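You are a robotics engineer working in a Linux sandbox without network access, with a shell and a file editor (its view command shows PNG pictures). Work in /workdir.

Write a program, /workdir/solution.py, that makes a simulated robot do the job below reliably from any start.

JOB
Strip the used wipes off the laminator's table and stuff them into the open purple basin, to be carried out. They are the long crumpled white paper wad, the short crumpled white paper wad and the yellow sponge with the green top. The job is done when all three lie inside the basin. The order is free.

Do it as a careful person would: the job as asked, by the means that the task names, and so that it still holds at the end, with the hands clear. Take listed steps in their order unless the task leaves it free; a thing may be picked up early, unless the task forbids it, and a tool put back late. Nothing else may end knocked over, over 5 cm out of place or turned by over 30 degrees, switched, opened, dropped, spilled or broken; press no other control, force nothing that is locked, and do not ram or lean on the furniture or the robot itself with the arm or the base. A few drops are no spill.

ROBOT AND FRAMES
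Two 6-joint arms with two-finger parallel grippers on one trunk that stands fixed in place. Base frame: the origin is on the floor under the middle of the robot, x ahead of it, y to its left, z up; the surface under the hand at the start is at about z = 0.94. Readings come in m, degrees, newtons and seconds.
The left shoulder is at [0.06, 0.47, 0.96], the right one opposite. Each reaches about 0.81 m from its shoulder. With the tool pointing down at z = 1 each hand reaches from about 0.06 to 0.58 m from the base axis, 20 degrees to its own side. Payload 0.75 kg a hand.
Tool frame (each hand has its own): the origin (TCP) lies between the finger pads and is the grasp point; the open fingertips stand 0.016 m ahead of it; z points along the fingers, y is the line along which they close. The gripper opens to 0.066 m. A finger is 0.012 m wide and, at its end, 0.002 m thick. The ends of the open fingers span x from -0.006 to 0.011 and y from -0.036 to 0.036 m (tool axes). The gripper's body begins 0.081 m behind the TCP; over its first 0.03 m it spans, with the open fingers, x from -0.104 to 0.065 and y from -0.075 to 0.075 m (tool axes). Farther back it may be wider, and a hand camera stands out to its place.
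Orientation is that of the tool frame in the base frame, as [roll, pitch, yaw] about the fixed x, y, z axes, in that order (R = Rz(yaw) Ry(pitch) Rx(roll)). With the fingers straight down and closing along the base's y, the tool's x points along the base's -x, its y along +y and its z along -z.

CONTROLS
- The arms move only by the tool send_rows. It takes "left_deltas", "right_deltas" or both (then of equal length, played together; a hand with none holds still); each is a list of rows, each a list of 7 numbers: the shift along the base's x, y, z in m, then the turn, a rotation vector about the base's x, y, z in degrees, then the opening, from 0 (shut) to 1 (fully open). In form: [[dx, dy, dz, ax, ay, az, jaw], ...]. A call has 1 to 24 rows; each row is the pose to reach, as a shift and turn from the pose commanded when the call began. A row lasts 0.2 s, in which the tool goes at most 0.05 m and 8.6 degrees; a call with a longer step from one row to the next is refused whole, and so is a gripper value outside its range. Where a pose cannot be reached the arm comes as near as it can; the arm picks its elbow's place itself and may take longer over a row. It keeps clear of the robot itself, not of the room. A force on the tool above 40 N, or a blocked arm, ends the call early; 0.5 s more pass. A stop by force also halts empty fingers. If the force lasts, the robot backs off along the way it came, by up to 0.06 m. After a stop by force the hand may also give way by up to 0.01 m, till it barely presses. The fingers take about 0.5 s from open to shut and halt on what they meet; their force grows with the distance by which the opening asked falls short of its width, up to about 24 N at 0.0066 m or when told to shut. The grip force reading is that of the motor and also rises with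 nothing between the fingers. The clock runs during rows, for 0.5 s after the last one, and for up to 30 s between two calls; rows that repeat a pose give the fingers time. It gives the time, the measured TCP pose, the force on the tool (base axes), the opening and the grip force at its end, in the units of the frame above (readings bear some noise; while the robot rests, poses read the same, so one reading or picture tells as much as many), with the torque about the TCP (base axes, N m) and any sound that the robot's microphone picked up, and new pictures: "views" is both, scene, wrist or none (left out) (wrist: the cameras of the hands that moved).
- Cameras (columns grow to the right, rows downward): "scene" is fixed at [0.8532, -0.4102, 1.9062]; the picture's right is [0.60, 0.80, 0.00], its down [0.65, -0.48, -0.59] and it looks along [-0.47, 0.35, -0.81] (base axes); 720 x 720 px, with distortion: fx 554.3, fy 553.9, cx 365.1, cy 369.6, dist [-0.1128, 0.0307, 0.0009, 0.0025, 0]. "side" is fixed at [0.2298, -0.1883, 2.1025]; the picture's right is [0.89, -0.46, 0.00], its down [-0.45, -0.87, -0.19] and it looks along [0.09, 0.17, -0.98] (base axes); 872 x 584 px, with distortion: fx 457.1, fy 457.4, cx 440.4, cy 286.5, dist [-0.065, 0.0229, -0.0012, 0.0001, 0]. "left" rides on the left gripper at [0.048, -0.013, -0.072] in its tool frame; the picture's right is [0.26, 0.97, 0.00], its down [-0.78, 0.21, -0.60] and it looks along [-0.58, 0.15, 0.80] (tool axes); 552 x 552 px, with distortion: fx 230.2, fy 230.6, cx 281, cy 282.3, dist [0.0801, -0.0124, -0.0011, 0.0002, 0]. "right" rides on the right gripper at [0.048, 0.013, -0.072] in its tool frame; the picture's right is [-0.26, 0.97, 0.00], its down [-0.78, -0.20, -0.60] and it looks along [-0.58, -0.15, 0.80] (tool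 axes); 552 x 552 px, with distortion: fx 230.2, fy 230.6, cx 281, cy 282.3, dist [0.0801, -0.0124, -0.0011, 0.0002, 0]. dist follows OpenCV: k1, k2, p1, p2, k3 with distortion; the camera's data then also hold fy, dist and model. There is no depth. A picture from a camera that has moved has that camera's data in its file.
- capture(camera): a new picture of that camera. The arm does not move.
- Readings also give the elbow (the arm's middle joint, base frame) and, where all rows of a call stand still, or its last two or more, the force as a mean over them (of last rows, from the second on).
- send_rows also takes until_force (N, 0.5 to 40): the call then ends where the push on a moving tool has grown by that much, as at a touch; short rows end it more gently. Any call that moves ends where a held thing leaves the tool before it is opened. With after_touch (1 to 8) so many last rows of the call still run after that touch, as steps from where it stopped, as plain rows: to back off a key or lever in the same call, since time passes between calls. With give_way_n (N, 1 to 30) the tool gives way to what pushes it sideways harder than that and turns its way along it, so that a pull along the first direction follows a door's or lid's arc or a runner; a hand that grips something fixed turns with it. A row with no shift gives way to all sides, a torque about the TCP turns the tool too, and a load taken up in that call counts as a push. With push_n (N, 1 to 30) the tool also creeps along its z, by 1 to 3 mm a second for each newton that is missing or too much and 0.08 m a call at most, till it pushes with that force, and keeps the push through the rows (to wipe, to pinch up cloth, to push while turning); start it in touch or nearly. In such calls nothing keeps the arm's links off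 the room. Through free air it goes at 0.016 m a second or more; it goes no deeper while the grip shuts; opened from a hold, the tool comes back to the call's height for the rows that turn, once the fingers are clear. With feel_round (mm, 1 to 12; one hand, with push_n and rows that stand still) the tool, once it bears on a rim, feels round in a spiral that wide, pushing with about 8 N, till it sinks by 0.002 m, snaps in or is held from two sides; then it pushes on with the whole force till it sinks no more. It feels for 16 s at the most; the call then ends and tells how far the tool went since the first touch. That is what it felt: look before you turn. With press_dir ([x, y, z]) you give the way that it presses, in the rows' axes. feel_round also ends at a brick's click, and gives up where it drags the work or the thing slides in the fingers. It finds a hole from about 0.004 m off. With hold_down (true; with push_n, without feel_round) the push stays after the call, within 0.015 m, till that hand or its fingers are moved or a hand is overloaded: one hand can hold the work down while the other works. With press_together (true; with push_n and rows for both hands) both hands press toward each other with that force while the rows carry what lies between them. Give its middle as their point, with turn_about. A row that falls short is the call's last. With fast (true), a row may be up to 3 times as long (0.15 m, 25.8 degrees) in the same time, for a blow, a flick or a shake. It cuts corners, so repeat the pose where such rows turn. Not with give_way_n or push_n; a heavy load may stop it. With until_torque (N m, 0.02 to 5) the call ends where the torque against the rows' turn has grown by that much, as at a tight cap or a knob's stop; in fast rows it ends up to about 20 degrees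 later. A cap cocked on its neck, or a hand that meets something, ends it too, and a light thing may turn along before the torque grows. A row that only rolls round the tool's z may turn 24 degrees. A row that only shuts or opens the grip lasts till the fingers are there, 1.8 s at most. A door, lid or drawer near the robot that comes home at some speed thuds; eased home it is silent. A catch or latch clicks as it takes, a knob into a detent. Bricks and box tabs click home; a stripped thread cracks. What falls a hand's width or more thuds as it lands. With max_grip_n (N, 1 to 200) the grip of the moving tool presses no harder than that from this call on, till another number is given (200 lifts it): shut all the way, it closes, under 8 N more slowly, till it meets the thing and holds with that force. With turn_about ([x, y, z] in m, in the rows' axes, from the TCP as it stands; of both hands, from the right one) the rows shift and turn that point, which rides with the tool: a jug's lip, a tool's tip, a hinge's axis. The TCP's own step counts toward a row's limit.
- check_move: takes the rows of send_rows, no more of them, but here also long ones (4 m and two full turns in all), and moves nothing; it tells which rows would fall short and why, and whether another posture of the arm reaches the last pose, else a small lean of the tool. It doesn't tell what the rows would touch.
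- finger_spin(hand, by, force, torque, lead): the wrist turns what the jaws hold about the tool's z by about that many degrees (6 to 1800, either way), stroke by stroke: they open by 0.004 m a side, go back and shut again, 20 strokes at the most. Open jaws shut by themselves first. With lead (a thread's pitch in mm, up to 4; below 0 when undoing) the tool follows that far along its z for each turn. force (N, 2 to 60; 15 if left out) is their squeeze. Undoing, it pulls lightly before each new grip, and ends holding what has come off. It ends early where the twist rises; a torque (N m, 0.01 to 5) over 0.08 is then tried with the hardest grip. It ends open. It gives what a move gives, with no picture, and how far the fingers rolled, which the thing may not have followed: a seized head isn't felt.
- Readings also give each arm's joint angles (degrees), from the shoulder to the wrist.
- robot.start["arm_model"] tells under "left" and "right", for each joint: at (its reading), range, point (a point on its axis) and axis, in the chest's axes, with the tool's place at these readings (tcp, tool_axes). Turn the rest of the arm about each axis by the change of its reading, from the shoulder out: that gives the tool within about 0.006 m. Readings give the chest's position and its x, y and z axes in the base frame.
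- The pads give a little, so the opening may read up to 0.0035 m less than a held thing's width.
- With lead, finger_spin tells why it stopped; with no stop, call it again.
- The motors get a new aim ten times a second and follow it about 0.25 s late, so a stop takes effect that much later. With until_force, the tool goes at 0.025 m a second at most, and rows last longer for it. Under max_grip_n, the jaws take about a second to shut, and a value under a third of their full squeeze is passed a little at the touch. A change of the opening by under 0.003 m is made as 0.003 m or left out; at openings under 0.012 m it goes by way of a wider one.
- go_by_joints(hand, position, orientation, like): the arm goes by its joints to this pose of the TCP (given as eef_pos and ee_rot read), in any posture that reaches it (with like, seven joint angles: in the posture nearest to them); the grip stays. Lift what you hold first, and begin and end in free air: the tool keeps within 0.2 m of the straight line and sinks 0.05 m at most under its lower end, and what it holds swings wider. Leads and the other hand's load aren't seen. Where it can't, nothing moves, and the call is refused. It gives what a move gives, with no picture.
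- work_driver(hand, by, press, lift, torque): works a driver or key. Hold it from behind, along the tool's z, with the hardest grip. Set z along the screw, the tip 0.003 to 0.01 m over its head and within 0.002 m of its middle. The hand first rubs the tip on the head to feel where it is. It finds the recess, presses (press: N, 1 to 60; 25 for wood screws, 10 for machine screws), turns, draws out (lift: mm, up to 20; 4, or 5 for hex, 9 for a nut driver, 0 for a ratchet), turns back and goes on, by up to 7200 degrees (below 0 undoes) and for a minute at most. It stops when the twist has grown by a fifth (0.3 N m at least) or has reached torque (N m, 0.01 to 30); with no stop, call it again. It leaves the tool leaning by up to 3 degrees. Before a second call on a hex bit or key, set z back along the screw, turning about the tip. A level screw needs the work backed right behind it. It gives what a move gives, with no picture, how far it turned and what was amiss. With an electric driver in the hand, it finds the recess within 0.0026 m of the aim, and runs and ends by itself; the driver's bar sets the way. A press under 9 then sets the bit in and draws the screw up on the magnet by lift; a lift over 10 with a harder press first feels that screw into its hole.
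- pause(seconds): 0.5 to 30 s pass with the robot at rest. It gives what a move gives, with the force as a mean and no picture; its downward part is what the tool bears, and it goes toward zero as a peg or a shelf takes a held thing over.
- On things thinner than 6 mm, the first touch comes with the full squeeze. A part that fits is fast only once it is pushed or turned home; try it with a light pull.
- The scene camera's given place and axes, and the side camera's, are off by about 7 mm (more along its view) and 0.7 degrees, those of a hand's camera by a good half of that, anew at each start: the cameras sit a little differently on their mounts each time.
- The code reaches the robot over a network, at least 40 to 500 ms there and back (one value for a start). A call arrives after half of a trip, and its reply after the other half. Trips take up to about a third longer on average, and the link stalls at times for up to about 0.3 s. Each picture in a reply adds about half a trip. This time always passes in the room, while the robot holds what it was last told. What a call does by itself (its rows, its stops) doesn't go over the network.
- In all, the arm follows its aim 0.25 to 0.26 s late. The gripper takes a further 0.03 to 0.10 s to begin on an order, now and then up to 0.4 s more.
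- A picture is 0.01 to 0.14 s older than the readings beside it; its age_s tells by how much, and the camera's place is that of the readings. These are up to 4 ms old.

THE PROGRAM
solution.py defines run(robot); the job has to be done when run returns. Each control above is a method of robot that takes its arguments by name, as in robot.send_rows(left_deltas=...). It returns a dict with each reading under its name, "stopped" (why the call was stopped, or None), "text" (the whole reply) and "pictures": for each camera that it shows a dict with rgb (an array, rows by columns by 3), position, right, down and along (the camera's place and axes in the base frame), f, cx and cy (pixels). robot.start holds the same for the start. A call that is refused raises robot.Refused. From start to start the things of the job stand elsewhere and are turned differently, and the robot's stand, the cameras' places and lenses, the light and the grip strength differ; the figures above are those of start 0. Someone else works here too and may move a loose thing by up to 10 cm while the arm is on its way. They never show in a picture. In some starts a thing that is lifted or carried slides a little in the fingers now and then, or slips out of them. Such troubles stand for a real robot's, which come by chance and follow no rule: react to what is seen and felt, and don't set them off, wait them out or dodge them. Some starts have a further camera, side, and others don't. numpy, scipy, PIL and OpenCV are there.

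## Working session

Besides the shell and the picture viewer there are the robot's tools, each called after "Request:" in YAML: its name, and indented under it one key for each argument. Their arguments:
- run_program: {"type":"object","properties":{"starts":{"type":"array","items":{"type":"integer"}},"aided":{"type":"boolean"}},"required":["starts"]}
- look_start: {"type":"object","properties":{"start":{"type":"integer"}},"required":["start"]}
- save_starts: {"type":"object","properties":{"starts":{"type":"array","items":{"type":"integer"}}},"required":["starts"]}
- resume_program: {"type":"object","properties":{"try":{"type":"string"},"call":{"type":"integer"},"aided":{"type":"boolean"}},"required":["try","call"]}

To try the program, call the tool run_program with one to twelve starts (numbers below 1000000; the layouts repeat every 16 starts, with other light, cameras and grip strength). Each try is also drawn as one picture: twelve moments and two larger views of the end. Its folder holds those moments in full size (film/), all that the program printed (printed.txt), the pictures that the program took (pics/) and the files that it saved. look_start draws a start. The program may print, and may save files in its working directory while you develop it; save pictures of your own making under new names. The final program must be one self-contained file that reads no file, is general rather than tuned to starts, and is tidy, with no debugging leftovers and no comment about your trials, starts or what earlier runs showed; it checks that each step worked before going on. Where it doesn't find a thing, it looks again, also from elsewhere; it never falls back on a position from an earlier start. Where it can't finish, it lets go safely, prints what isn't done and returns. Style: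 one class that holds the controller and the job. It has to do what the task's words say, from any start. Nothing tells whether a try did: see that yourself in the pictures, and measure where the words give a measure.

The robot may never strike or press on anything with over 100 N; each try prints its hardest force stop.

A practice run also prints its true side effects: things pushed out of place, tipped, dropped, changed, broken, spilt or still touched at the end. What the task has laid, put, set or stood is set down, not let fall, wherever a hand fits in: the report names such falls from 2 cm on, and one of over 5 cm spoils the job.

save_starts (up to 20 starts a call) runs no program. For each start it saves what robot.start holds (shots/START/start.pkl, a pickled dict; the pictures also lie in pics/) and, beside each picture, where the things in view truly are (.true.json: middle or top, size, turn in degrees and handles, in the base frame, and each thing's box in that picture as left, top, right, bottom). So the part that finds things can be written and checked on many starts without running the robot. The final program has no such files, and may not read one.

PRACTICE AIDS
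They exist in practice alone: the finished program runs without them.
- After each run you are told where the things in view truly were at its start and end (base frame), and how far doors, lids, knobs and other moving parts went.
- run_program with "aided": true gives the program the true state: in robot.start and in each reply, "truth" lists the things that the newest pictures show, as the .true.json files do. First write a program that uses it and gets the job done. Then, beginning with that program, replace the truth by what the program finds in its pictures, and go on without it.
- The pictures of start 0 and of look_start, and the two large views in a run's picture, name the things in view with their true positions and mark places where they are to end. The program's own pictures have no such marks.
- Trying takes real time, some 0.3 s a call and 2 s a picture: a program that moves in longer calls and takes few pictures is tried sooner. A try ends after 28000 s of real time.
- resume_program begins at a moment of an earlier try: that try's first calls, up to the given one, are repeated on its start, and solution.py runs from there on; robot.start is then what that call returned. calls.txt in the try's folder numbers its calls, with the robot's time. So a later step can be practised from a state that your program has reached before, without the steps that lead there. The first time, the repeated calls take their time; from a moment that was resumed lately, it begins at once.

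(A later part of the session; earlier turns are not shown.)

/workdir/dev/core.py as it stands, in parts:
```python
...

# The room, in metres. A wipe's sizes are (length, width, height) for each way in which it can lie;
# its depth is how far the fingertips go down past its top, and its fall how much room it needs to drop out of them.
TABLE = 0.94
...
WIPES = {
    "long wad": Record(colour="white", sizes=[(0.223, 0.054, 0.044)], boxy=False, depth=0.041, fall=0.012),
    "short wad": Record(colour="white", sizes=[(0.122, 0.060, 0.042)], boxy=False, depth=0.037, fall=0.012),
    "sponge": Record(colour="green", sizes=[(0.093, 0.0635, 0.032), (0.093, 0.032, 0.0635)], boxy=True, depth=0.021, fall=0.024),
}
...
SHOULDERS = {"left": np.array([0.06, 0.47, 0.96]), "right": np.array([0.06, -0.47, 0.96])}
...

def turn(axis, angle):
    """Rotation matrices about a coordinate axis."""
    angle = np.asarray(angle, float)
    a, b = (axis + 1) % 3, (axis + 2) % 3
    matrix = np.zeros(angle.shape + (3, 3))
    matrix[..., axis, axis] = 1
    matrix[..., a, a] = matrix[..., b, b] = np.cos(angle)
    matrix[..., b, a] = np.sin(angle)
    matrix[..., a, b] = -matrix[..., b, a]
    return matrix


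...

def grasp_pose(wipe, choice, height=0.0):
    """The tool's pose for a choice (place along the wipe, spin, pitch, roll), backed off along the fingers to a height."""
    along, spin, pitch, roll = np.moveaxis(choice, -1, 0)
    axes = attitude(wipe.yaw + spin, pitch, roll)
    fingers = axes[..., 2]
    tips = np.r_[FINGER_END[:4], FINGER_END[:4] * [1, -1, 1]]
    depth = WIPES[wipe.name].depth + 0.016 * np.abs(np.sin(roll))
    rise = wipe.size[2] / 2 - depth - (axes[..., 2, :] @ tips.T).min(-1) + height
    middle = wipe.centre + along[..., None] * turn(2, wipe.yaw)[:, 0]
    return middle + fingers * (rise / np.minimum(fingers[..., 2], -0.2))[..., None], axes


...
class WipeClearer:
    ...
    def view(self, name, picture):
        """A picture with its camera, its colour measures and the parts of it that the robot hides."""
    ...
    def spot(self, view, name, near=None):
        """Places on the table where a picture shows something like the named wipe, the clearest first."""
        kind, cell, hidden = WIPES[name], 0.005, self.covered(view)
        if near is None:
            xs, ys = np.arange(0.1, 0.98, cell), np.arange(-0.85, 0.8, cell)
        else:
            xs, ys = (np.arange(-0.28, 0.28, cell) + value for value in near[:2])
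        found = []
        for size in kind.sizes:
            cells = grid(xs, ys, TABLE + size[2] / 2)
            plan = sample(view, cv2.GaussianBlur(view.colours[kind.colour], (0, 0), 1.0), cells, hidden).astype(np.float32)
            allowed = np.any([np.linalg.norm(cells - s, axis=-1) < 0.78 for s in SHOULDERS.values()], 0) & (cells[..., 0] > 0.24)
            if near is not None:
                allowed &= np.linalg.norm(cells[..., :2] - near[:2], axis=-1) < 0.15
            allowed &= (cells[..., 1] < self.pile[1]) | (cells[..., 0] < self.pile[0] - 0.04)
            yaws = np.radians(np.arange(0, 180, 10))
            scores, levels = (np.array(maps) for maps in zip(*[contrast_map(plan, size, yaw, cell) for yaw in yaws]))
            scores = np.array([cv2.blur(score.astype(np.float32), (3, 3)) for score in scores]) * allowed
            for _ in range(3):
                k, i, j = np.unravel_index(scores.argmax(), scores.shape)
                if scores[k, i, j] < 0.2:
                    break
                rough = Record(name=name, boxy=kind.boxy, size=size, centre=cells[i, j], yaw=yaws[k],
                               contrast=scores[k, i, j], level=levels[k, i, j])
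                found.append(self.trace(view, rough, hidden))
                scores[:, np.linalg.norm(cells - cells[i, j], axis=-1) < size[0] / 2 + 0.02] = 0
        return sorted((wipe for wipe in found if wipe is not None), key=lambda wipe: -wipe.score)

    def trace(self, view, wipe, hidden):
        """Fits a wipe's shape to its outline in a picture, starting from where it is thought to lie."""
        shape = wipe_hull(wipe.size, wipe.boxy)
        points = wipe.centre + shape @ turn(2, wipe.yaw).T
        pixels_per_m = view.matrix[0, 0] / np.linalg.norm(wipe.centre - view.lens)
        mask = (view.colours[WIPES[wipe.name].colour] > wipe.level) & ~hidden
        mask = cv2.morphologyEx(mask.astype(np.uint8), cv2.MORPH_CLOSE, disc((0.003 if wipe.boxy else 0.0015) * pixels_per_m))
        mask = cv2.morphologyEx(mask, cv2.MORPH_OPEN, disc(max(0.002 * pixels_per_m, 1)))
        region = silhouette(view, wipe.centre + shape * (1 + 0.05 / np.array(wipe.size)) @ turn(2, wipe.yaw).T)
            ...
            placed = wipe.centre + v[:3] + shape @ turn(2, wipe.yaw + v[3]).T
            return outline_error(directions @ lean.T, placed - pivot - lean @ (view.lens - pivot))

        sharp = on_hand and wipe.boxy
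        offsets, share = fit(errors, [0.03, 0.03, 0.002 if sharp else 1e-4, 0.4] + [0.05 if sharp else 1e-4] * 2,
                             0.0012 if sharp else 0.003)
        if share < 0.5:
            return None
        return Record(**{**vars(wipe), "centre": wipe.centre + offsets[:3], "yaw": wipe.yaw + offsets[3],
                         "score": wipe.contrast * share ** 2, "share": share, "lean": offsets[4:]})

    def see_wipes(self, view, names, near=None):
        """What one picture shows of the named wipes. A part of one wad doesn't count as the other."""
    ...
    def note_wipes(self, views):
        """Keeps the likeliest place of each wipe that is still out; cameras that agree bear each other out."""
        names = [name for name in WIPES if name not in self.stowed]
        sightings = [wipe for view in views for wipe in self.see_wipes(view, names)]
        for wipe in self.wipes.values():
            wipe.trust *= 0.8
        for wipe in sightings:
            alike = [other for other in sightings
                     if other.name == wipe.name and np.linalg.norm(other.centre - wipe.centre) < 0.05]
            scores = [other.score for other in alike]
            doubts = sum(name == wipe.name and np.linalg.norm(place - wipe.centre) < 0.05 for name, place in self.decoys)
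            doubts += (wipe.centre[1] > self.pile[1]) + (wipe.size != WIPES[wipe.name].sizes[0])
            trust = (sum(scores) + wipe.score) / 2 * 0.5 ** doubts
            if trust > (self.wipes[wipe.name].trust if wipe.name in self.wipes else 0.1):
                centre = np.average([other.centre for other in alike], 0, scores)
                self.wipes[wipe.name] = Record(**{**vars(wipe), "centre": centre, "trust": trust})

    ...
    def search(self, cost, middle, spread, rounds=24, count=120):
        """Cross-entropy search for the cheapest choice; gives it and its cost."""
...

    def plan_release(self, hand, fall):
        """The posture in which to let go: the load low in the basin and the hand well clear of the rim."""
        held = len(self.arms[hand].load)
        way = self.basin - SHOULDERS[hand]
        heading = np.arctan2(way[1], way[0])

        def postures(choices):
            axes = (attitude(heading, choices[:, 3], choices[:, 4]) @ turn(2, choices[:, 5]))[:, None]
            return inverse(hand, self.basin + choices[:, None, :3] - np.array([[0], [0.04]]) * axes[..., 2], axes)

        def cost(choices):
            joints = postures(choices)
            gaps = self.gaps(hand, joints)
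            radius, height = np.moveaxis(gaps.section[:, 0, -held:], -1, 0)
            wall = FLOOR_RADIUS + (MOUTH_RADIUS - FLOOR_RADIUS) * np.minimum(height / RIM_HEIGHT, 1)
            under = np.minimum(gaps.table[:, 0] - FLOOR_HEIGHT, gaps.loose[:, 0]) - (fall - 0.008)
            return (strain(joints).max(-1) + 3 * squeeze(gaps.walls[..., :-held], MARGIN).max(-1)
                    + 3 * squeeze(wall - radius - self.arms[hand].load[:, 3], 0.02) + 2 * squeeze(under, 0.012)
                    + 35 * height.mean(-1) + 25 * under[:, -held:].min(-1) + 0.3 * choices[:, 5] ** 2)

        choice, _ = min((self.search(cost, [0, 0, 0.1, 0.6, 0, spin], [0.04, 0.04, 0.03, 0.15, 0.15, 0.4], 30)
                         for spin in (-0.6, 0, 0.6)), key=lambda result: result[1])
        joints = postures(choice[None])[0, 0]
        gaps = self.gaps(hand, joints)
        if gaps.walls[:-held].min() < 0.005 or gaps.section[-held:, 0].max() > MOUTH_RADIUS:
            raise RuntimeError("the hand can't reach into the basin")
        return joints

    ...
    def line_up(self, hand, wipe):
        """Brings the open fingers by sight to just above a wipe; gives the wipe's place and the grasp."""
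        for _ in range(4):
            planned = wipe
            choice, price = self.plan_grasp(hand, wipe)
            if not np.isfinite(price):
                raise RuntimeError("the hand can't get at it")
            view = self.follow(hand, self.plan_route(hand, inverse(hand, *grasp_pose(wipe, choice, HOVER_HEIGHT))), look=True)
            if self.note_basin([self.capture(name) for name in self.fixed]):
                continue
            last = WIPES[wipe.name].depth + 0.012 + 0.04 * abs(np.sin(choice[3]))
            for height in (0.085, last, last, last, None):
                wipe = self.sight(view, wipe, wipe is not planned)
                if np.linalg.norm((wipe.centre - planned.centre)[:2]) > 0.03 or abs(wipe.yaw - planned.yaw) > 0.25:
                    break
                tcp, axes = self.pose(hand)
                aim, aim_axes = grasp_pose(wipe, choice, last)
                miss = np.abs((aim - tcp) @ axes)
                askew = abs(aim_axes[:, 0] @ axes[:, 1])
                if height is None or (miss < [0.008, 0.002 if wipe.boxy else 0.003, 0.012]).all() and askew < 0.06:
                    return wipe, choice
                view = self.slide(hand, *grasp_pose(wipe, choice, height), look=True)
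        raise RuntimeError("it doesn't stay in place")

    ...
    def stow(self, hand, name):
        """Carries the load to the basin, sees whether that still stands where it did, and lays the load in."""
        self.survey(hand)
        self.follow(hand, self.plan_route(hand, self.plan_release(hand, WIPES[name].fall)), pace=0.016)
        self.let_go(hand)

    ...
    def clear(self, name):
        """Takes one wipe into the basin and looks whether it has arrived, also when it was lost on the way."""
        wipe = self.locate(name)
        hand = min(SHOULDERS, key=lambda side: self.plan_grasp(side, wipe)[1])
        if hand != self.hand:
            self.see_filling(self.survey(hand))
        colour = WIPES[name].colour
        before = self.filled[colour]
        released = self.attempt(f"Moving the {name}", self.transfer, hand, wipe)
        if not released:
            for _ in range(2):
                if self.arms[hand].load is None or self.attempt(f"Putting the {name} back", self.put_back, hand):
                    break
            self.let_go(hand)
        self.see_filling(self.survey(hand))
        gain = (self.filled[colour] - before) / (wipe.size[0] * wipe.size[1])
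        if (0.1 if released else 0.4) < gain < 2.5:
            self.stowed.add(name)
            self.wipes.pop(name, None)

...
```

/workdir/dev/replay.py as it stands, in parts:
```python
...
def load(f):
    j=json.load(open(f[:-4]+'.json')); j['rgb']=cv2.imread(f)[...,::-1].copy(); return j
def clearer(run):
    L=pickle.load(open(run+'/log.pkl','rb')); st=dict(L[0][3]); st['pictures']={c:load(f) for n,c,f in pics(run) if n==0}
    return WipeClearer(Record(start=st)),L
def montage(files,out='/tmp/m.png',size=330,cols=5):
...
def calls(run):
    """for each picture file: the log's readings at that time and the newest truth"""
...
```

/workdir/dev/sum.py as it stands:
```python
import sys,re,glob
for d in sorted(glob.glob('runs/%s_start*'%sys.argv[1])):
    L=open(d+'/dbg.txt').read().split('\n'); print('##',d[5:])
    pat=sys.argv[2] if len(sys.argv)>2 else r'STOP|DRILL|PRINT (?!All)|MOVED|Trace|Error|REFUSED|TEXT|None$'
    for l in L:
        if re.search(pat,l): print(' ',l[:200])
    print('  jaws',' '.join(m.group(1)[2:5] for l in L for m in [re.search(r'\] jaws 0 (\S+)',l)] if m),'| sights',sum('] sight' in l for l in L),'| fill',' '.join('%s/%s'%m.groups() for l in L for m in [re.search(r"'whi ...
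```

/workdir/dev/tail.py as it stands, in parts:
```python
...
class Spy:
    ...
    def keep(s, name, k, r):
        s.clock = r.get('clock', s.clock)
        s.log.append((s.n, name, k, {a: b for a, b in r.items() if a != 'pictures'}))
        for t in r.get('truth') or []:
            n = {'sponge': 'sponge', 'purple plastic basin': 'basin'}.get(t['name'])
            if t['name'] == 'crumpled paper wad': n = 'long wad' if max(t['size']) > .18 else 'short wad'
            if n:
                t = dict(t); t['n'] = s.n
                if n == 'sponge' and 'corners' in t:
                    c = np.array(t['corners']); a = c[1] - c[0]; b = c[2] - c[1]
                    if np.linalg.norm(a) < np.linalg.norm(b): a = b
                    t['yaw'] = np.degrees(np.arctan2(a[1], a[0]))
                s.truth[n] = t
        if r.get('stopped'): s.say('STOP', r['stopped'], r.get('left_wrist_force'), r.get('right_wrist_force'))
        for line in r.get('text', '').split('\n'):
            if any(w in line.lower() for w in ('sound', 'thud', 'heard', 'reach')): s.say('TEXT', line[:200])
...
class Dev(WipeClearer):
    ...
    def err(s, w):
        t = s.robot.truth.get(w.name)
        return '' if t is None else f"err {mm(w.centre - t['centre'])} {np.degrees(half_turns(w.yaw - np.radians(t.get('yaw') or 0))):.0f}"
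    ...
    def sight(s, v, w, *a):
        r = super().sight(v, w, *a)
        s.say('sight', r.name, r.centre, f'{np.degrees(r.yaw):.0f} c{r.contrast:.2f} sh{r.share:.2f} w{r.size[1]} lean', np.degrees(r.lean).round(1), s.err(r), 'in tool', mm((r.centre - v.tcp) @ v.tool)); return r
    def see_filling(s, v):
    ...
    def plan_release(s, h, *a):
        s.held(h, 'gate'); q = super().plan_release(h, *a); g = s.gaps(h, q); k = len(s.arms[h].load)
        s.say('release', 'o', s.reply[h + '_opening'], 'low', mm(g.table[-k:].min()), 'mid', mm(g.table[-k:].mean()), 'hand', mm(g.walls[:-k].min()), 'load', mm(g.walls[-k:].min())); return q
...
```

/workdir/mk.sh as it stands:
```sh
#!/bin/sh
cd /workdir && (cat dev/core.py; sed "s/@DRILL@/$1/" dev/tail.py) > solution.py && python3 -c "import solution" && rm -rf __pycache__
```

```bash
cd /workdir && python3 dev/sum.py 011 'DRILL|MOVED|TEXT' | cut -c1-190; grep -A60 "DRILL drop sponge" runs/011_start21/dbg.txt | grep -v "move\|jaws" | cut -c1-200 | head -34;  grep -A50 "DRILL drop sponge" runs/011_start28/dbg.txt | grep -v " move" | cut -c1-200 | head -30
```

```text
## 011_start21
  [ 27  45.1] DRILL drop long wad from [0.437 0.059 1.154] to {'centre': [0.524, -0.075, 0.966], 'yaw': 133.0, 'tilt': 130, 'n': 27} basin [0.535, -0.053, 1.003]
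  [ 53  84.1] DRILL drop short wad from [0.411 0.098 1.155] to {'centre': [0.422, 0.182, 0.96], 'yaw': 93.0, 'tilt': 171, 'n': 53} basin [0.535, -0.053, 1.003]
  [107 173.3] TEXT heard: thud
  [109 177.6] DRILL drop sponge from [ 0.467 -0.271  1.165] to {'centre': [0.376, -0.26, 0.988], 'n': 109, 'yaw': np.float64(129.80557109226515)} basin [0.535, -0.053, 1.003]
  jaws 04 049 047 0 026 000 0 | sights 52 | fill 0/0 83/0 83/0 145/0 182/0 184/0 188/0 187/0 183/0 185/0 185/0
## 011_start24
  [ 23  34.1] TEXT heard: thud
  [ 25  38.4] DRILL drop long wad from [0.567 0.294 1.131] to {'centre': [0.572, 0.295, 0.962], 'yaw': -4.0, 'tilt': 0, 'n': 25} basin [0.554, 0.034, 1.003]
  [ 81 126.4] DRILL drop short wad from [0.466 0.125 1.149] to {'centre': [0.484, 0.048, 0.965], 'yaw': 40.0, 'tilt': 146, 'n': 81} basin [0.554, 0.034, 1.003]
  [121 188.8] TEXT heard: thud
  [123 193.1] DRILL drop sponge from [ 0.474 -0.052  1.153] to {'centre': [0.512, -0.063, 0.996], 'n': 123, 'yaw': np.float64(-89.2559407971113)} basin [0.554, 0.034, 1.003]
  jaws 038 040 000 048 027 | sights 16 | fill 0/0 0/0 105/0 175/0 153/0 162/42
## 011_start26
  [ 19  28.9] TEXT heard: thud
  [ 21  33.1] DRILL drop long wad from [0.607 0.251 1.093] to {'centre': [0.623, 0.248, 0.962], 'yaw': 155.0, 'tilt': 0, 'n': 21} basin [0.521, -0.008, 1.003]
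  [ 73 113.6] DRILL drop short wad from [0.435 0.033 1.163] to {'centre': [0.473, -0.024, 0.976], 'yaw': 52.0, 'tilt': 64, 'n': 73} basin [0.521, -0.008, 1.003]
  [102 158.7] DRILL drop sponge from [ 0.428 -0.159  1.157] to {'centre': [0.529, -0.062, 0.98], 'n': 102, 'yaw': np.float64(-134.55585556688808)} basin [0.521, -0.008, 1.003]
  jaws 038 038 0 048 027 | sights 13 | fill 0/0 0/0 101/0 176/0 174/0 133/98
## 011_start28
  [ 24  35.6] TEXT heard: thud
  [ 26  39.8] DRILL drop long wad from [0.474 0.157 1.167] to {'centre': [0.507, 0.156, 0.962], 'yaw': -5.0, 'tilt': 0, 'n': 26} basin [0.485, -0.053, 1.003]
  [ 73 109.5] TEXT heard: thud
  [ 75 113.7] DRILL drop short wad from [0.328 0.134 1.129] to {'centre': [0.348, 0.105, 0.961], 'yaw': -18.0, 'tilt': 0, 'n': 75} basin [0.485, -0.053, 1.003]
  [129 198.0] TEXT heard: thud
  [131 202.2] DRILL drop sponge from [ 0.448 -0.323  1.153] to {'centre': [0.521, -0.316, 0.956], 'n': 131, 'yaw': np.float64(-99.67335543240351)} basin [0.485, -0.053, 1.003]
  jaws 038 038 0 047 047 0 027 026 0 | sights 21 | fill 0/0 0/0 97/0 98/0 162/0 171/0 175/0 114/98
[109 177.6] DRILL drop sponge from [ 0.467 -0.271  1.165] to {'centre': [0.376, -0.26, 0.988], 'n': 109, 'yaw': np.float64(129.80557109226515)} basin [0.535, -0.053, 1.003]
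[109 177.6] PRINT Moving the sponge broke off: it slipped out of the fingers
[114 183.1] basin right [ 0.529 -0.056  0.94 ] lean [-0.5 -0.3] w 1.50 err [-6 -3  0]
[114 183.1] filled {'white': 184, 'green': 0} 55
[114 183.1] stowed {'long wad', 'short wad'}
[114 183.1] ===== sponge
[115 183.1] wipes sponge [ 0.37  -0.294] 14 t0.15 err [ -6 -34 -16] 64; pile [0.38 0.44]
[118 187.6] wipes sponge [ 0.38  -0.276] 14 t0.24 err [  4 -16 -16] 64; pile [0.38 0.44]
[121 192.3] sight sponge [ 0.4   -0.244  0.972] 31 c0.42 sh0.61 w0.032 lean [ 4.5 -2.1] err [ 24  16 -16] 82 in tool [-29  26 192]
[124 195.7] sight sponge [ 0.396 -0.251  0.972] 40 c0.48 sh0.72 w0.032 lean [ 1.4 -1.6] err [ 20   9 -16] -90 in tool [  5  -3 176]
[126 198.5] sight sponge [ 0.391 -0.259  0.976] 46 c0.48 sh0.78 w0.032 lean [-4.1 -3.2] err [ 15   1 -12] -84 in tool [  3  -3 114]
[128 201.0] sight sponge [ 0.392 -0.247  0.979] 30 c0.48 sh0.90 w0.032 lean [ 7.8 -1.4] err [16 13 -8] 80 in tool [-13   9  67]
[130 203.8] PRINT Moving the sponge broke off: it isn't under the hand
[138 217.2] basin right [ 0.529 -0.056  0.94 ] lean [-0.5 -0.3] w 1.50 err [-6 -3  0]
[138 217.2] filled {'white': 188, 'green': 0} 57
[138 217.2] stowed {'long wad', 'short wad'}
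[138 217.2] ===== sponge
[139 217.2] wipes sponge [ 0.37  -0.294] 15 t0.15 err [ -6 -34 -15] 65; pile [0.38 0.44]
[142 221.7] wipes sponge [ 0.381 -0.275] 14 t0.23 err [  5 -15 -15] 64; pile [0.38 0.44]
[145 226.5] sight sponge [ 0.399 -0.244  0.972] 31 c0.41 sh0.61 w0.032 lean [ 4.7 -1.8] err [ 23  16 -15] 81 in tool [-26  25 191]
[148 230.0] sight sponge [ 0.419 -0.245  0.971] 37 c0.48 sh0.89 w0.032 lean [ 3.2 -7.9] err [ 43  15 -16] 87 in tool [-17 -11 185]
[150 232.9] sight sponge [ 0.395 -0.253  0.972] 38 c0.48 sh0.63 w0.032 lean [ 0.5 -3.2] err [ 19   7 -15] 89 in tool [ 16   8 110]
[152 235.4] sight sponge [ 0.441 -0.224  0.958] 41 c0.26 sh0.85 w0.0635 lean [-3.3  1.9] err [ 65  36 -29] -89 in tool [-47  -8 103]
[155 239.0] sight sponge [ 0.382 -0.252  0.974] 51 c0.34 sh0.85 w0.032 lean [-1.9 -0.6] err [  6   8 -13] -79 in tool [ 34  19 159]
[158 242.6] sight sponge [ 0.378 -0.237  0.973] 38 c0.43 sh0.80 w0.032 lean [4.2 2.7] err [  2  23 -14] 88 in tool [-13  15 181]
[160 245.6] sight sponge [ 0.39  -0.255  0.975] 32 c0.34 sh0.69 w0.032 lean [1.5 1. ] err [ 14   5 -12] 82 in tool [ -1 -22 118]
[160 245.6] PRINT Moving the sponge broke off: it doesn't stay in place
[165 250.7] basin right [ 0.529 -0.056  0.94 ] lean [-0.5 -0.3] w 1.50 err [-6 -3  0]
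[165 250.7] filled {'white': 187, 'green': 0} 57
[165 250.7] stowed {'long wad', 'short wad'}
[165 250.7] ===== sponge
[166 250.7] wipes sponge [ 0.39  -0.255] 32 t0.80 err [ 14   5 -12] 82; pile [0.38 0.44]
[131 202.2] DRILL drop sponge from [ 0.448 -0.323  1.153] to {'centre': [0.521, -0.316, 0.956], 'n': 131, 'yaw': np.float64(-99.67335543240351)} basin [0.485, -0.053, 1.003]
[131 202.2] PRINT Moving the sponge broke off: it slipped out of the fingers
[132 202.2] before jaws sponge true [0.521, -0.316, 0.956] yaw -99.67335543240351 tilt None None in tool [ 49 -16 204] model  basin [0.485, -0.053] -90.0
[133 203.9] jaws 1 0.0659 0.0
[134 203.9] after jaws sponge true [0.521, -0.316, 0.956] yaw -99.67335543240351 tilt None None in tool [ 49 -16 204] model  basin [0.485, -0.053] -90.0
[136 207.0] basin right [ 0.478 -0.054  0.94 ] lean [0.1 0.5] w 1.50 err [-7 -1  0]
[136 207.0] filled {'white': 175, 'green': 0} 57
[136 207.0] stowed {'long wad', 'short wad'}
[136 207.0] ===== sponge
[137 207.0] wipes sponge [ 0.505 -0.319] 80 t0.42 err [-16  -3   0] -0; pile [0.38 0.47]
[140 212.0] sight sponge [ 0.51  -0.315  0.959] 82 c0.44 sh0.99 w0.0635 lean [1.6 3. ] err [-11   1   3] 2 in tool [-10  -4 160]
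[142 214.3] sight sponge [ 0.515 -0.314  0.96 ] 82 c0.43 sh1.00 w0.0635 lean [2.7 2.2] err [-6  2  4] 2 in tool [ -6  -6 103]
[144 216.5] sight sponge [ 0.518 -0.317  0.958] 82 c0.42 sh0.96 w0.0635 lean [1.4 1.2] err [-3 -1  2] 2 in tool [ 1 -4 51]
[146 218.3] sight sponge [ 0.519 -0.318  0.958] 82 c0.42 sh1.00 w0.0635 lean [1.1 0.4] err [-2 -2  2] 2 in tool [-2 -1 50]
[146 218.3] grasp right -3 [-0. 19.  0.]
[148 220.9] before jaws sponge true [0.519, -0.314, 0.956] yaw -100.30484646876604 tilt None None in tool [-7  0 18] model  basin [0.485, -0.053] -90.0
[149 224.7] jaws 0 0.0266 12.3
[150 224.7] after jaws sponge true [0.518, -0.314, 0.956] yaw -98.42696902148069 tilt None None in tool [-7  0 15] model  basin [0.485, -0.053] -90.0
[154 231.2] basin right [ 0.478 -0.055  0.94 ] lean [0.3 0.2] w 1.46 err [-7 -2  0]
[155 231.2] gate sponge true [0.388, -0.144, 1.148] yaw -131.36704926051178 tilt None None in tool [-5  0 23] model [-4 -2 13] basin [0.485, -0.053] -90.0
[155 231.2] release o 0.023 low 69 mid 69 hand 32 load 50
[157 235.7] before jaws sponge true [0.453, -0.08, 1.013] yaw -136.00508600525419 tilt None None in tool [-5 -1 22] model  basin [0.485, -0.053] -90.0
[158 238.0] jaws 1 0.0659 0.0
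[159 238.0] after jaws sponge true [0.446, -0.089, 0.986] yaw -137.32781508904117 tilt None None in tool [14 -3 44] model  basin [0.485, -0.053] -90.0
[161 244.0] jaws 0 0.0 4.5
[162 245.6] jaws 1 0.0659 0.1
[164 248.4] basin right [ 0.478 -0.055  0.94 ] lean [0.1 0.5] w 1.50 err [-7 -2  0]
[164 248.4] filled {'white': 114, 'green': 98} 63
[164 248.4] stowed {'sponge', 'long wad', 'short wad'}
[165 252.7] PRINT All three wipes lie in the basin.
```

```bash
cd /workdir && python3 - <<'E'
import sys; sys.path.insert(0,'dev')
from replay import *
run='runs/011_start21'
C=[x for x in calls(run) if x.n in (115,118,121,124,126,128,130,145,148,152)]
for x in C: print(x.n,x.cam,x.file)
montage([x.file for x in C[:8]],size=400,cols=4)
t=[q for q in C[2].truth if q['name']=='sponge'][0]; print(t)
E
```

```text
115 scene runs/011_start21/pics/134_scene.png
118 scene runs/011_start21/pics/137_scene.png
121 scene runs/011_start21/pics/140_scene.png
124 scene runs/011_start21/pics/143_scene.png
126 right runs/011_start21/pics/145_right.png
128 right runs/011_start21/pics/147_right.png
130 right runs/011_start21/pics/149_right.png
145 scene runs/011_start21/pics/165_scene.png
148 scene runs/011_start21/pics/168_scene.png
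152 right runs/011_start21/pics/172_right.png
{'name': 'sponge', 'centre': [0.376, -0.26, 0.988], 'corners': [[0.411, -0.252, 0.953], [0.391, -0.228, 1.021], [0.342, -0.268, 1.02], [0.362, -0.292, 0.955]], 'top_z': 1.035}
```

View /tmp/m.png

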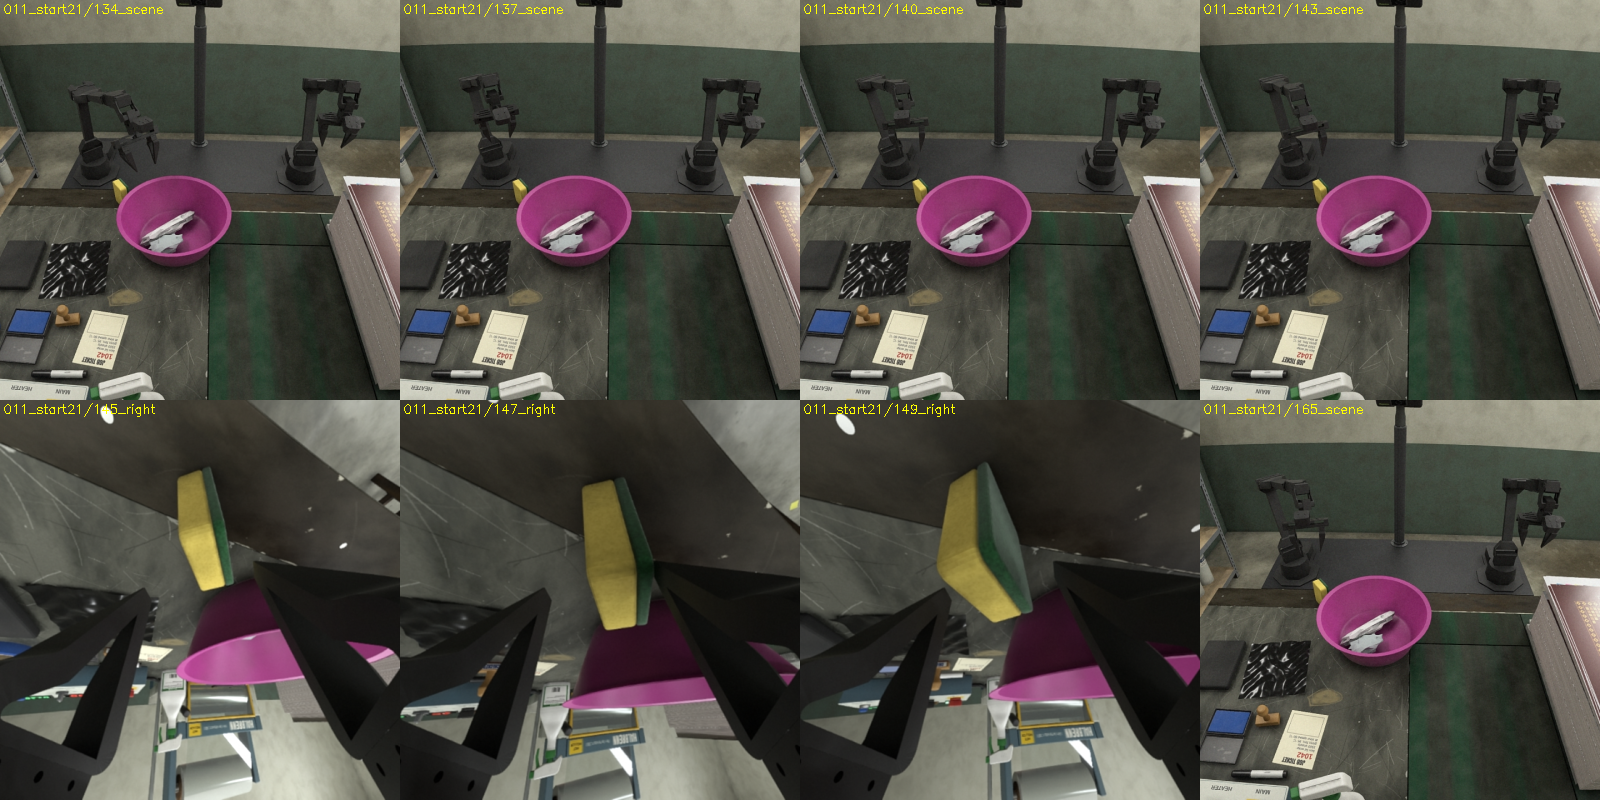

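```bash
cd /workdir && python3 - <<'E'
s=open('dev/core.py').read()
def rep(a,b,n=1):
    global s
    assert s.count(a)==n,(a,s.count(a)); s=s.replace(a,b)
rep('''# The room, in metres. A wipe's sizes are (length, width, height) for each way in which it can lie;
# its depth is how far the fingertips go down past its top, and its fall how much room it needs to drop out of them.''',
'''# The room, in metres. A wipe's sizes are (length, width, height) for each way in which it can lie, the usual one first;
# tips is how high over the table the fingertips take it, and room how much it needs below it to come free of them.''')
rep('depth=0.041, fall=0.012','tips=0.003, room=0.012')
rep('depth=0.037, fall=0.012','tips=0.005, room=0.012')
rep('''sizes=[(0.093, 0.0635, 0.032), (0.093, 0.032, 0.0635)], boxy=True, depth=0.021, fall=0.024),''',
'''sizes=[(0.093, 0.0635, 0.032), (0.093, 0.032, 0.0635), (0.0635, 0.032, 0.093)],
                     boxy=True, tips=0.011, room=0.024),''')
rep('''def grasp_pose(wipe, choice, height=0.0):''','''def grasp_depth(wipe):
    """How far the fingertips go down past a wipe's top."""
    return min(wipe.size[2] - WIPES[wipe.name].tips, 0.042)


def grasp_pose(wipe, choice, height=0.0):''')
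rep('depth = WIPES[wipe.name].depth + 0.016','depth = grasp_depth(wipe) + 0.016')
rep('last = WIPES[wipe.name].depth + 0.012','last = grasp_depth(wipe) + 0.012')
rep('def plan_release(self, hand, fall):','def plan_release(self, hand, room):')
rep('- (fall - 0.008)','- (room - 0.008)')
rep('WIPES[name].fall','WIPES[name].room')
rep('found.append(self.trace(view, rough, hidden))','found.append(self.match(view, rough, hidden))')
rep('''    def trace(self, view, wipe, hidden):''','''    def match(self, view, rough, hidden):
        """The best fit to an outline among all the ways in which the wipe can lie."""
        best, ray = None, rough.centre - view.lens
        for size in WIPES[rough.name].sizes:
            centre = view.lens + ray * (TABLE + size[2] / 2 - view.lens[2]) / ray[2]
            for spin in (0, 1, -1) if rough.boxy else (0,):
                if best is None or best.share < 0.95:
                    seen = self.trace(view, changed(rough, size=size, centre=centre, yaw=rough.yaw + spin), hidden)
                    if seen is not None and (best is None or seen.share > best.share + 0.03):
                        best = seen
        return best

    def trace(self, view, wipe, hidden):''')
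rep('''def turn(axis, angle):''','''def changed(record, **fields):
    return Record(**{**vars(record), **fields})


def turn(axis, angle):''')
rep('''        return Record(**{**vars(wipe), "centre": wipe.centre + offsets[:3], "yaw": wipe.yaw + offsets[3],
                         "score": wipe.contrast * share ** 2, "share": share, "lean": offsets[4:]})''',
'''        return changed(wipe, centre=wipe.centre + offsets[:3], yaw=wipe.yaw + offsets[3], share=share, score=wipe.contrast * share ** 2)''')
rep('''Record(**{**vars(wipe), "centre": centre, "trust": trust})''','changed(wipe, centre=centre, trust=trust)')
rep('''                if np.linalg.norm((wipe.centre - planned.centre)[:2]) > 0.03 or abs(wipe.yaw - planned.yaw) > 0.25:''',
'''                if np.linalg.norm(wipe.centre - planned.centre) > 0.03 or abs(wipe.yaw - planned.yaw) > 0.25 or wipe.size != planned.size:''')
rep('''        colour = WIPES[name].colour
        before = self.filled[colour]''','''        kind = WIPES[name]
        before = self.filled[kind.colour]''')
rep('''        gain = (self.filled[colour] - before) / (wipe.size[0] * wipe.size[1])
        if (0.1 if released else 0.4) < gain < 2.5:''','''        gain = (self.filled[kind.colour] - before) / np.prod(kind.sizes[0][:2])
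        if (0.1 if released else 0.22) < gain < 2.5:''')
open('dev/core.py','w').write(s)
t=open('dev/tail.py').read()
t=t.replace(''' w{r.size[1]} lean', np.degrees(r.lean).round(1), s.err(r)''',''' h{r.size[2]}', s.err(r)''')
t=t.replace('''                    c = np.array(t['corners']); a = c[1] - c[0]; b = c[2] - c[1]
                    if np.linalg.norm(a) < np.linalg.norm(b): a = b''','''                    c = np.array(t['corners']); a = c[1] - c[0]; b = c[2] - c[1]
                    if np.linalg.norm(a[:2]) < np.linalg.norm(b[:2]): a = b''')
open('dev/tail.py','w').write(t)
E
cat > dev/t_sp.py <<'E'
import sys,time; sys.path.insert(0,'dev')
from replay import *
import re
run=sys.argv[1]; lo=int(sys.argv[2]); hi=int(sys.argv[3]) if len(sys.argv)>3 else 9999
c,L=clearer(run); D=open(run+'/dbg.txt').read()
c.pile=np.array([float(x) for x in re.search(r'pile \[(.*?)\]',D).group(1).split()])
for m in re.finditer(r'lens (\w+) \[(.*?)\]',D): c.arms[m.group(1)].lens_shift=np.array([float(x) for x in m.group(2).split()])/1000
for x in calls(run):
    if not lo<=x.n<=hi: continue
    T=[q for q in x.truth if q['name']=='sponge']
    if not T: continue
    T=T[0]; c.reply=x.reply; v=c.view(x.cam,load(x.file)); t0=time.time()
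    F=c.see_wipes(v,['sponge'],np.array(T['centre']) if x.cam in SHOULDERS else None)
    print(x.n,x.cam,T['centre'],f'{time.time()-t0:.1f}s',*[f"| {np.round((r.centre-T['centre'])*1000)} {np.degrees(r.yaw)%180:.0f} c{r.contrast:.2f} sh{r.share:.2f} h{r.size[2]}" for r in F])
E
python3 dev/t_sp.py runs/011_start21 109 165
```

```text
109 side [0.376, -0.26, 0.988] 1.7s | [ 20. -40. -32.] 41 c0.43 sh0.97 h0.032 | [ 88. 443. -16.] 170 c0.37 sh0.75 h0.0635 | [369. 340. -16.] 169 c0.31 sh0.68 h0.0635
110 right [0.376, -0.26, 0.988] 0.1s
112 right [0.376, -0.26, 0.988] 0.1s
114 right [0.376, -0.26, 0.988] 0.1s
115 scene [0.376, -0.26, 0.988] 1.8s | [ 12. -20.  -2.] 46 c0.44 sh1.00 h0.093 | [152. 425. -16.] 11 c0.31 sh0.97 h0.0635 | [352. 322. -16.] 9 c0.30 sh0.66 h0.0635
117 right [0.376, -0.26, 0.988] 0.9s | [-13.   4.  -2.] 40 c0.41 sh1.00 h0.093
118 scene [0.376, -0.26, 0.988] 1.9s | [ 12. -19.  -1.] 46 c0.45 sh1.00 h0.093 | [149. 424. -16.] 9 c0.32 sh0.97 h0.0635 | [352. 321. -16.] 7 c0.31 sh0.69 h0.0635
120 right [0.376, -0.26, 0.988] 0.9s | [-16.   6.  -5.] 38 c0.46 sh0.77 h0.093
121 scene [0.376, -0.26, 0.988] 2.1s | [ 13. -19.  -2.] 47 c0.44 sh1.00 h0.093 | [171. 421.  -1.] 20 c0.30 sh0.97 h0.093 | [351. 322. -16.] 8 c0.31 sh0.66 h0.0635
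123 right [0.376, -0.26, 0.988] 0.7s | [-13.   4.  -3.] 40 c0.50 sh0.97 h0.093
124 scene [0.376, -0.26, 0.988] 2.0s | [ 13. -19.  -2.] 46 c0.44 sh1.00 h0.093 | [153. 423. -16.] 11 c0.31 sh0.96 h0.0635 | [353. 322. -16.] 9 c0.30 sh0.64 h0.0635
126 right [0.376, -0.26, 0.988] 1.0s | [-11.  -5.  -1.] 40 c0.36 sh0.99 h0.093
128 right [0.376, -0.26, 0.987] 1.3s | [-6. -5. -0.] 40 c0.33 sh1.00 h0.093 | [40. 53. -3.] 148 c0.22 sh0.89 h0.093
130 right [0.376, -0.26, 0.987] 1.8s | [-3. -3. -3.] 36 c0.31 sh0.74 h0.093 | [ 75.   8. -30.] 41 c0.30 sh0.72 h0.032
131 right [0.376, -0.26, 0.987] 1.8s | [-4. -3. -3.] 36 c0.29 sh0.75 h0.093 | [ 76.   8. -30.] 41 c0.30 sh0.73 h0.032
133 right [0.376, -0.26, 0.987] 1.8s | [-3. -3. -3.] 36 c0.31 sh0.74 h0.093 | [ 76.   7. -30.] 41 c0.30 sh0.73 h0.032
138 right [0.376, -0.26, 0.987] 0.1s
139 scene [0.376, -0.26, 0.987] 1.9s | [ 12. -19.  -1.] 47 c0.44 sh1.00 h0.093 | [169. 422.  -0.] 20 c0.31 sh0.97 h0.093 | [352. 322. -15.] 8 c0.30 sh0.70 h0.0635
141 right [0.376, -0.26, 0.987] 0.8s | [-12.   4.  -1.] 40 c0.40 sh1.00 h0.093
142 scene [0.376, -0.26, 0.987] 2.0s | [ 12. -19.  -1.] 47 c0.44 sh1.00 h0.093 | [167. 421.  -0.] 22 c0.29 sh0.98 h0.093 | [346. 322. -15.] 7 c0.25 sh0.69 h0.0635
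144 right [0.376, -0.26, 0.987] 1.0s | [-17.   7.  -4.] 38 c0.46 sh0.74 h0.093
145 scene [0.376, -0.26, 0.987] 2.0s | [ 12. -19.  -1.] 46 c0.45 sh1.00 h0.093 | [165. 422.  -0.] 22 c0.30 sh0.96 h0.093 | [350. 322. -15.] 8 c0.30 sh0.72 h0.0635
147 right [0.376, -0.26, 0.987] 0.7s | [-15.   5.  -3.] 40 c0.48 sh0.97 h0.093
148 scene [0.376, -0.26, 0.987] 1.9s | [ 12. -19.  -1.] 46 c0.44 sh1.00 h0.093 | [168. 421.  -0.] 19 c0.31 sh0.98 h0.093 | [352. 322. -15.] 8 c0.29 sh0.64 h0.0635
150 right [0.376, -0.26, 0.987] 0.9s | [-8. -4.  2.] 40 c0.43 sh1.00 h0.093
152 right [0.376, -0.26, 0.987] 1.2s | [-5. -4. -1.] 40 c0.31 sh1.00 h0.093 | [ 66.  37. -29.] 41 c0.26 sh0.86 h0.032
154 right [0.376, -0.26, 0.987] 1.2s | [-9. -4. -0.] 39 c0.38 sh1.00 h0.093
155 scene [0.376, -0.26, 0.987] 1.9s | [ 13. -19.  -0.] 47 c0.44 sh1.00 h0.093 | [166. 422.  -1.] 19 c0.30 sh1.00 h0.093 | [336. 321. -15.] 5 c0.26 sh0.73 h0.0635
157 right [0.376, -0.26, 0.987] 0.9s | [-11.  -0.   0.] 38 c0.44 sh1.00 h0.093
158 scene [0.376, -0.26, 0.987] 2.1s | [ 12. -19.  -0.] 45 c0.45 sh1.00 h0.093 | [150. 424. -15.] 11 c0.30 sh0.94 h0.0635 | [351. 322. -15.] 8 c0.31 sh0.67 h0.0635
160 right [0.376, -0.26, 0.987] 1.2s | [-9. -0. -3.] 37 c0.38 sh0.83 h0.093
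161 right [0.376, -0.26, 0.987] 1.2s | [-9. -1. -3.] 37 c0.38 sh0.83 h0.093
163 right [0.376, -0.26, 0.987] 1.1s | [-9. -1. -3.] 37 c0.38 sh0.83 h0.093
165 right [0.376, -0.26, 0.987] 0.1s
```

```bash
cd /workdir && cat dev/t_perc.py; python3 - <<'E'
import sys; sys.path.insert(0,'dev')
from replay import *
ims=[]
for run,n in (('runs/011_start21',115),('runs/011_start28',137),('runs/011_start24',2)):
    c,L=clearer(run); x=[x for x in calls(run) if x.n<=n and x.cam=='scene'][-1]; c.reply=x.reply
    v=c.view('scene',load(x.file)); g=v.colours['green']
    ims+= [cv2.imread(x.file)[250:650,100:650], cv2.applyColorMap(np.clip(g*255/1.2,0,255).astype(np.uint8),cv2.COLORMAP_TURBO)[250:650,100:650]]
montage(ims[::2]+ims[1::2],size=550,cols=3)
im=cv2.imread('/tmp/m.png'); cv2.imwrite('/tmp/m.png',np.vstack([im[:400],im[550:950]]))
E
```

```text
import pickle,sys,glob,time; sys.path.insert(0,'dev'); sys.path.insert(0,'.')
from core import *
from tools_truth import truth
from multiprocessing import Pool
np.set_printoptions(precision=3,suppress=True,linewidth=200)
ids=sorted(int(p.split('/')[1]) for p in glob.glob('shots/*'))
def true_things(i):
    o={}
    for t in truth(i%16):
        if t['name']=='sponge':
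            c=np.array(t['corners']); a=c[1]-c[0]; b=c[2]-c[1]
            if np.linalg.norm(a)<np.linalg.norm(b): a=b
            o['sponge']=(np.array(t['centre']),np.arctan2(a[1],a[0]))
        if t['name']=='crumpled paper wad': o['long wad' if t['size'][0]>.2 else 'short wad']=(np.array(t['centre']),np.radians(t['yaw']))
        if t['name']=='purple plastic basin': o['basin']=np.array(t['centre'])
        if t['name']=='paper slip': o['pile']=np.array(t['centre'][:2])-[0.359,0.588]+[0.412,0.455]
    return o
def one(i):
    cv2.setNumThreads(1)
    s=pickle.load(open(f'shots/{i}/start.pkl','rb')); T=true_things(i); out=[]
    for cn in('scene','side'):
        w=WipeClearer(Record(start=s)); t0=time.process_time()
        v=w.view(cn,s['pictures'][cn]); b=w.see_basin(v); w.basin=b.foot
        p=w.see_pile([v]); r=dict(i=i,cam=cn,basin=np.r_[(b.foot-T['basin'])[:2],b.weight],pile=np.nan if p is None else np.ravel(p)[-1]-T['pile'][1])
        if p is not None: w.pile=np.array([T['pile'][0]-.05,np.ravel(p)[-1]])
        F=w.see_wipes(v,list(WIPES)); r['t']=time.process_time()-t0
        for n in WIPES:
            good=[f for f in F if f.name==n and np.linalg.norm(f.centre[:2]-T[n][0][:2])<.06]; bad=[f for f in F if f.name==n and np.linalg.norm(f.centre[:2]-T[n][0][:2])>=.06]
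            r[n]=np.r_[(good[0].centre-T[n][0])[:2],np.degrees((good[0].yaw-T[n][1]+np.pi/2)%np.pi-np.pi/2),good[0].score,good[0].share,good[0].size[1]] if good else None
            r[n+'bad']=[(f.centre[:2].round(2).tolist(),round(float(f.score),2)) for f in bad]
        out.append(r)
    return out
if __name__=='__main__':
    R=sum(Pool(2).map(one,ids),[])
    print('time',np.mean([r['t'] for r in R]))
    print('basin',*np.percentile([r['basin'] for r in R],[0,16,50,84,100],axis=0).T)
    print('pile',np.nanpercentile([r['pile'] for r in R],[0,5,16,50,84,95,100]),[(r['i'],r['cam'],round(r['pile'],3)) for r in R if not -.05<r['pile']<.02])
    for n in WIPES:
        print(n,*np.percentile([r[n] for r in R if r[n] is not None],[0,5,50,95,100],axis=0).T,sep='\n   ')
        print('  missed',[(r['i'],r['cam']) for r in R if r[n] is None]); B=[(r['i'],r['cam'],*b) for r in R for b in r[n+'bad']]; print('  false',len(B),sorted(B,key=lambda b:-b[3])[:8])
```

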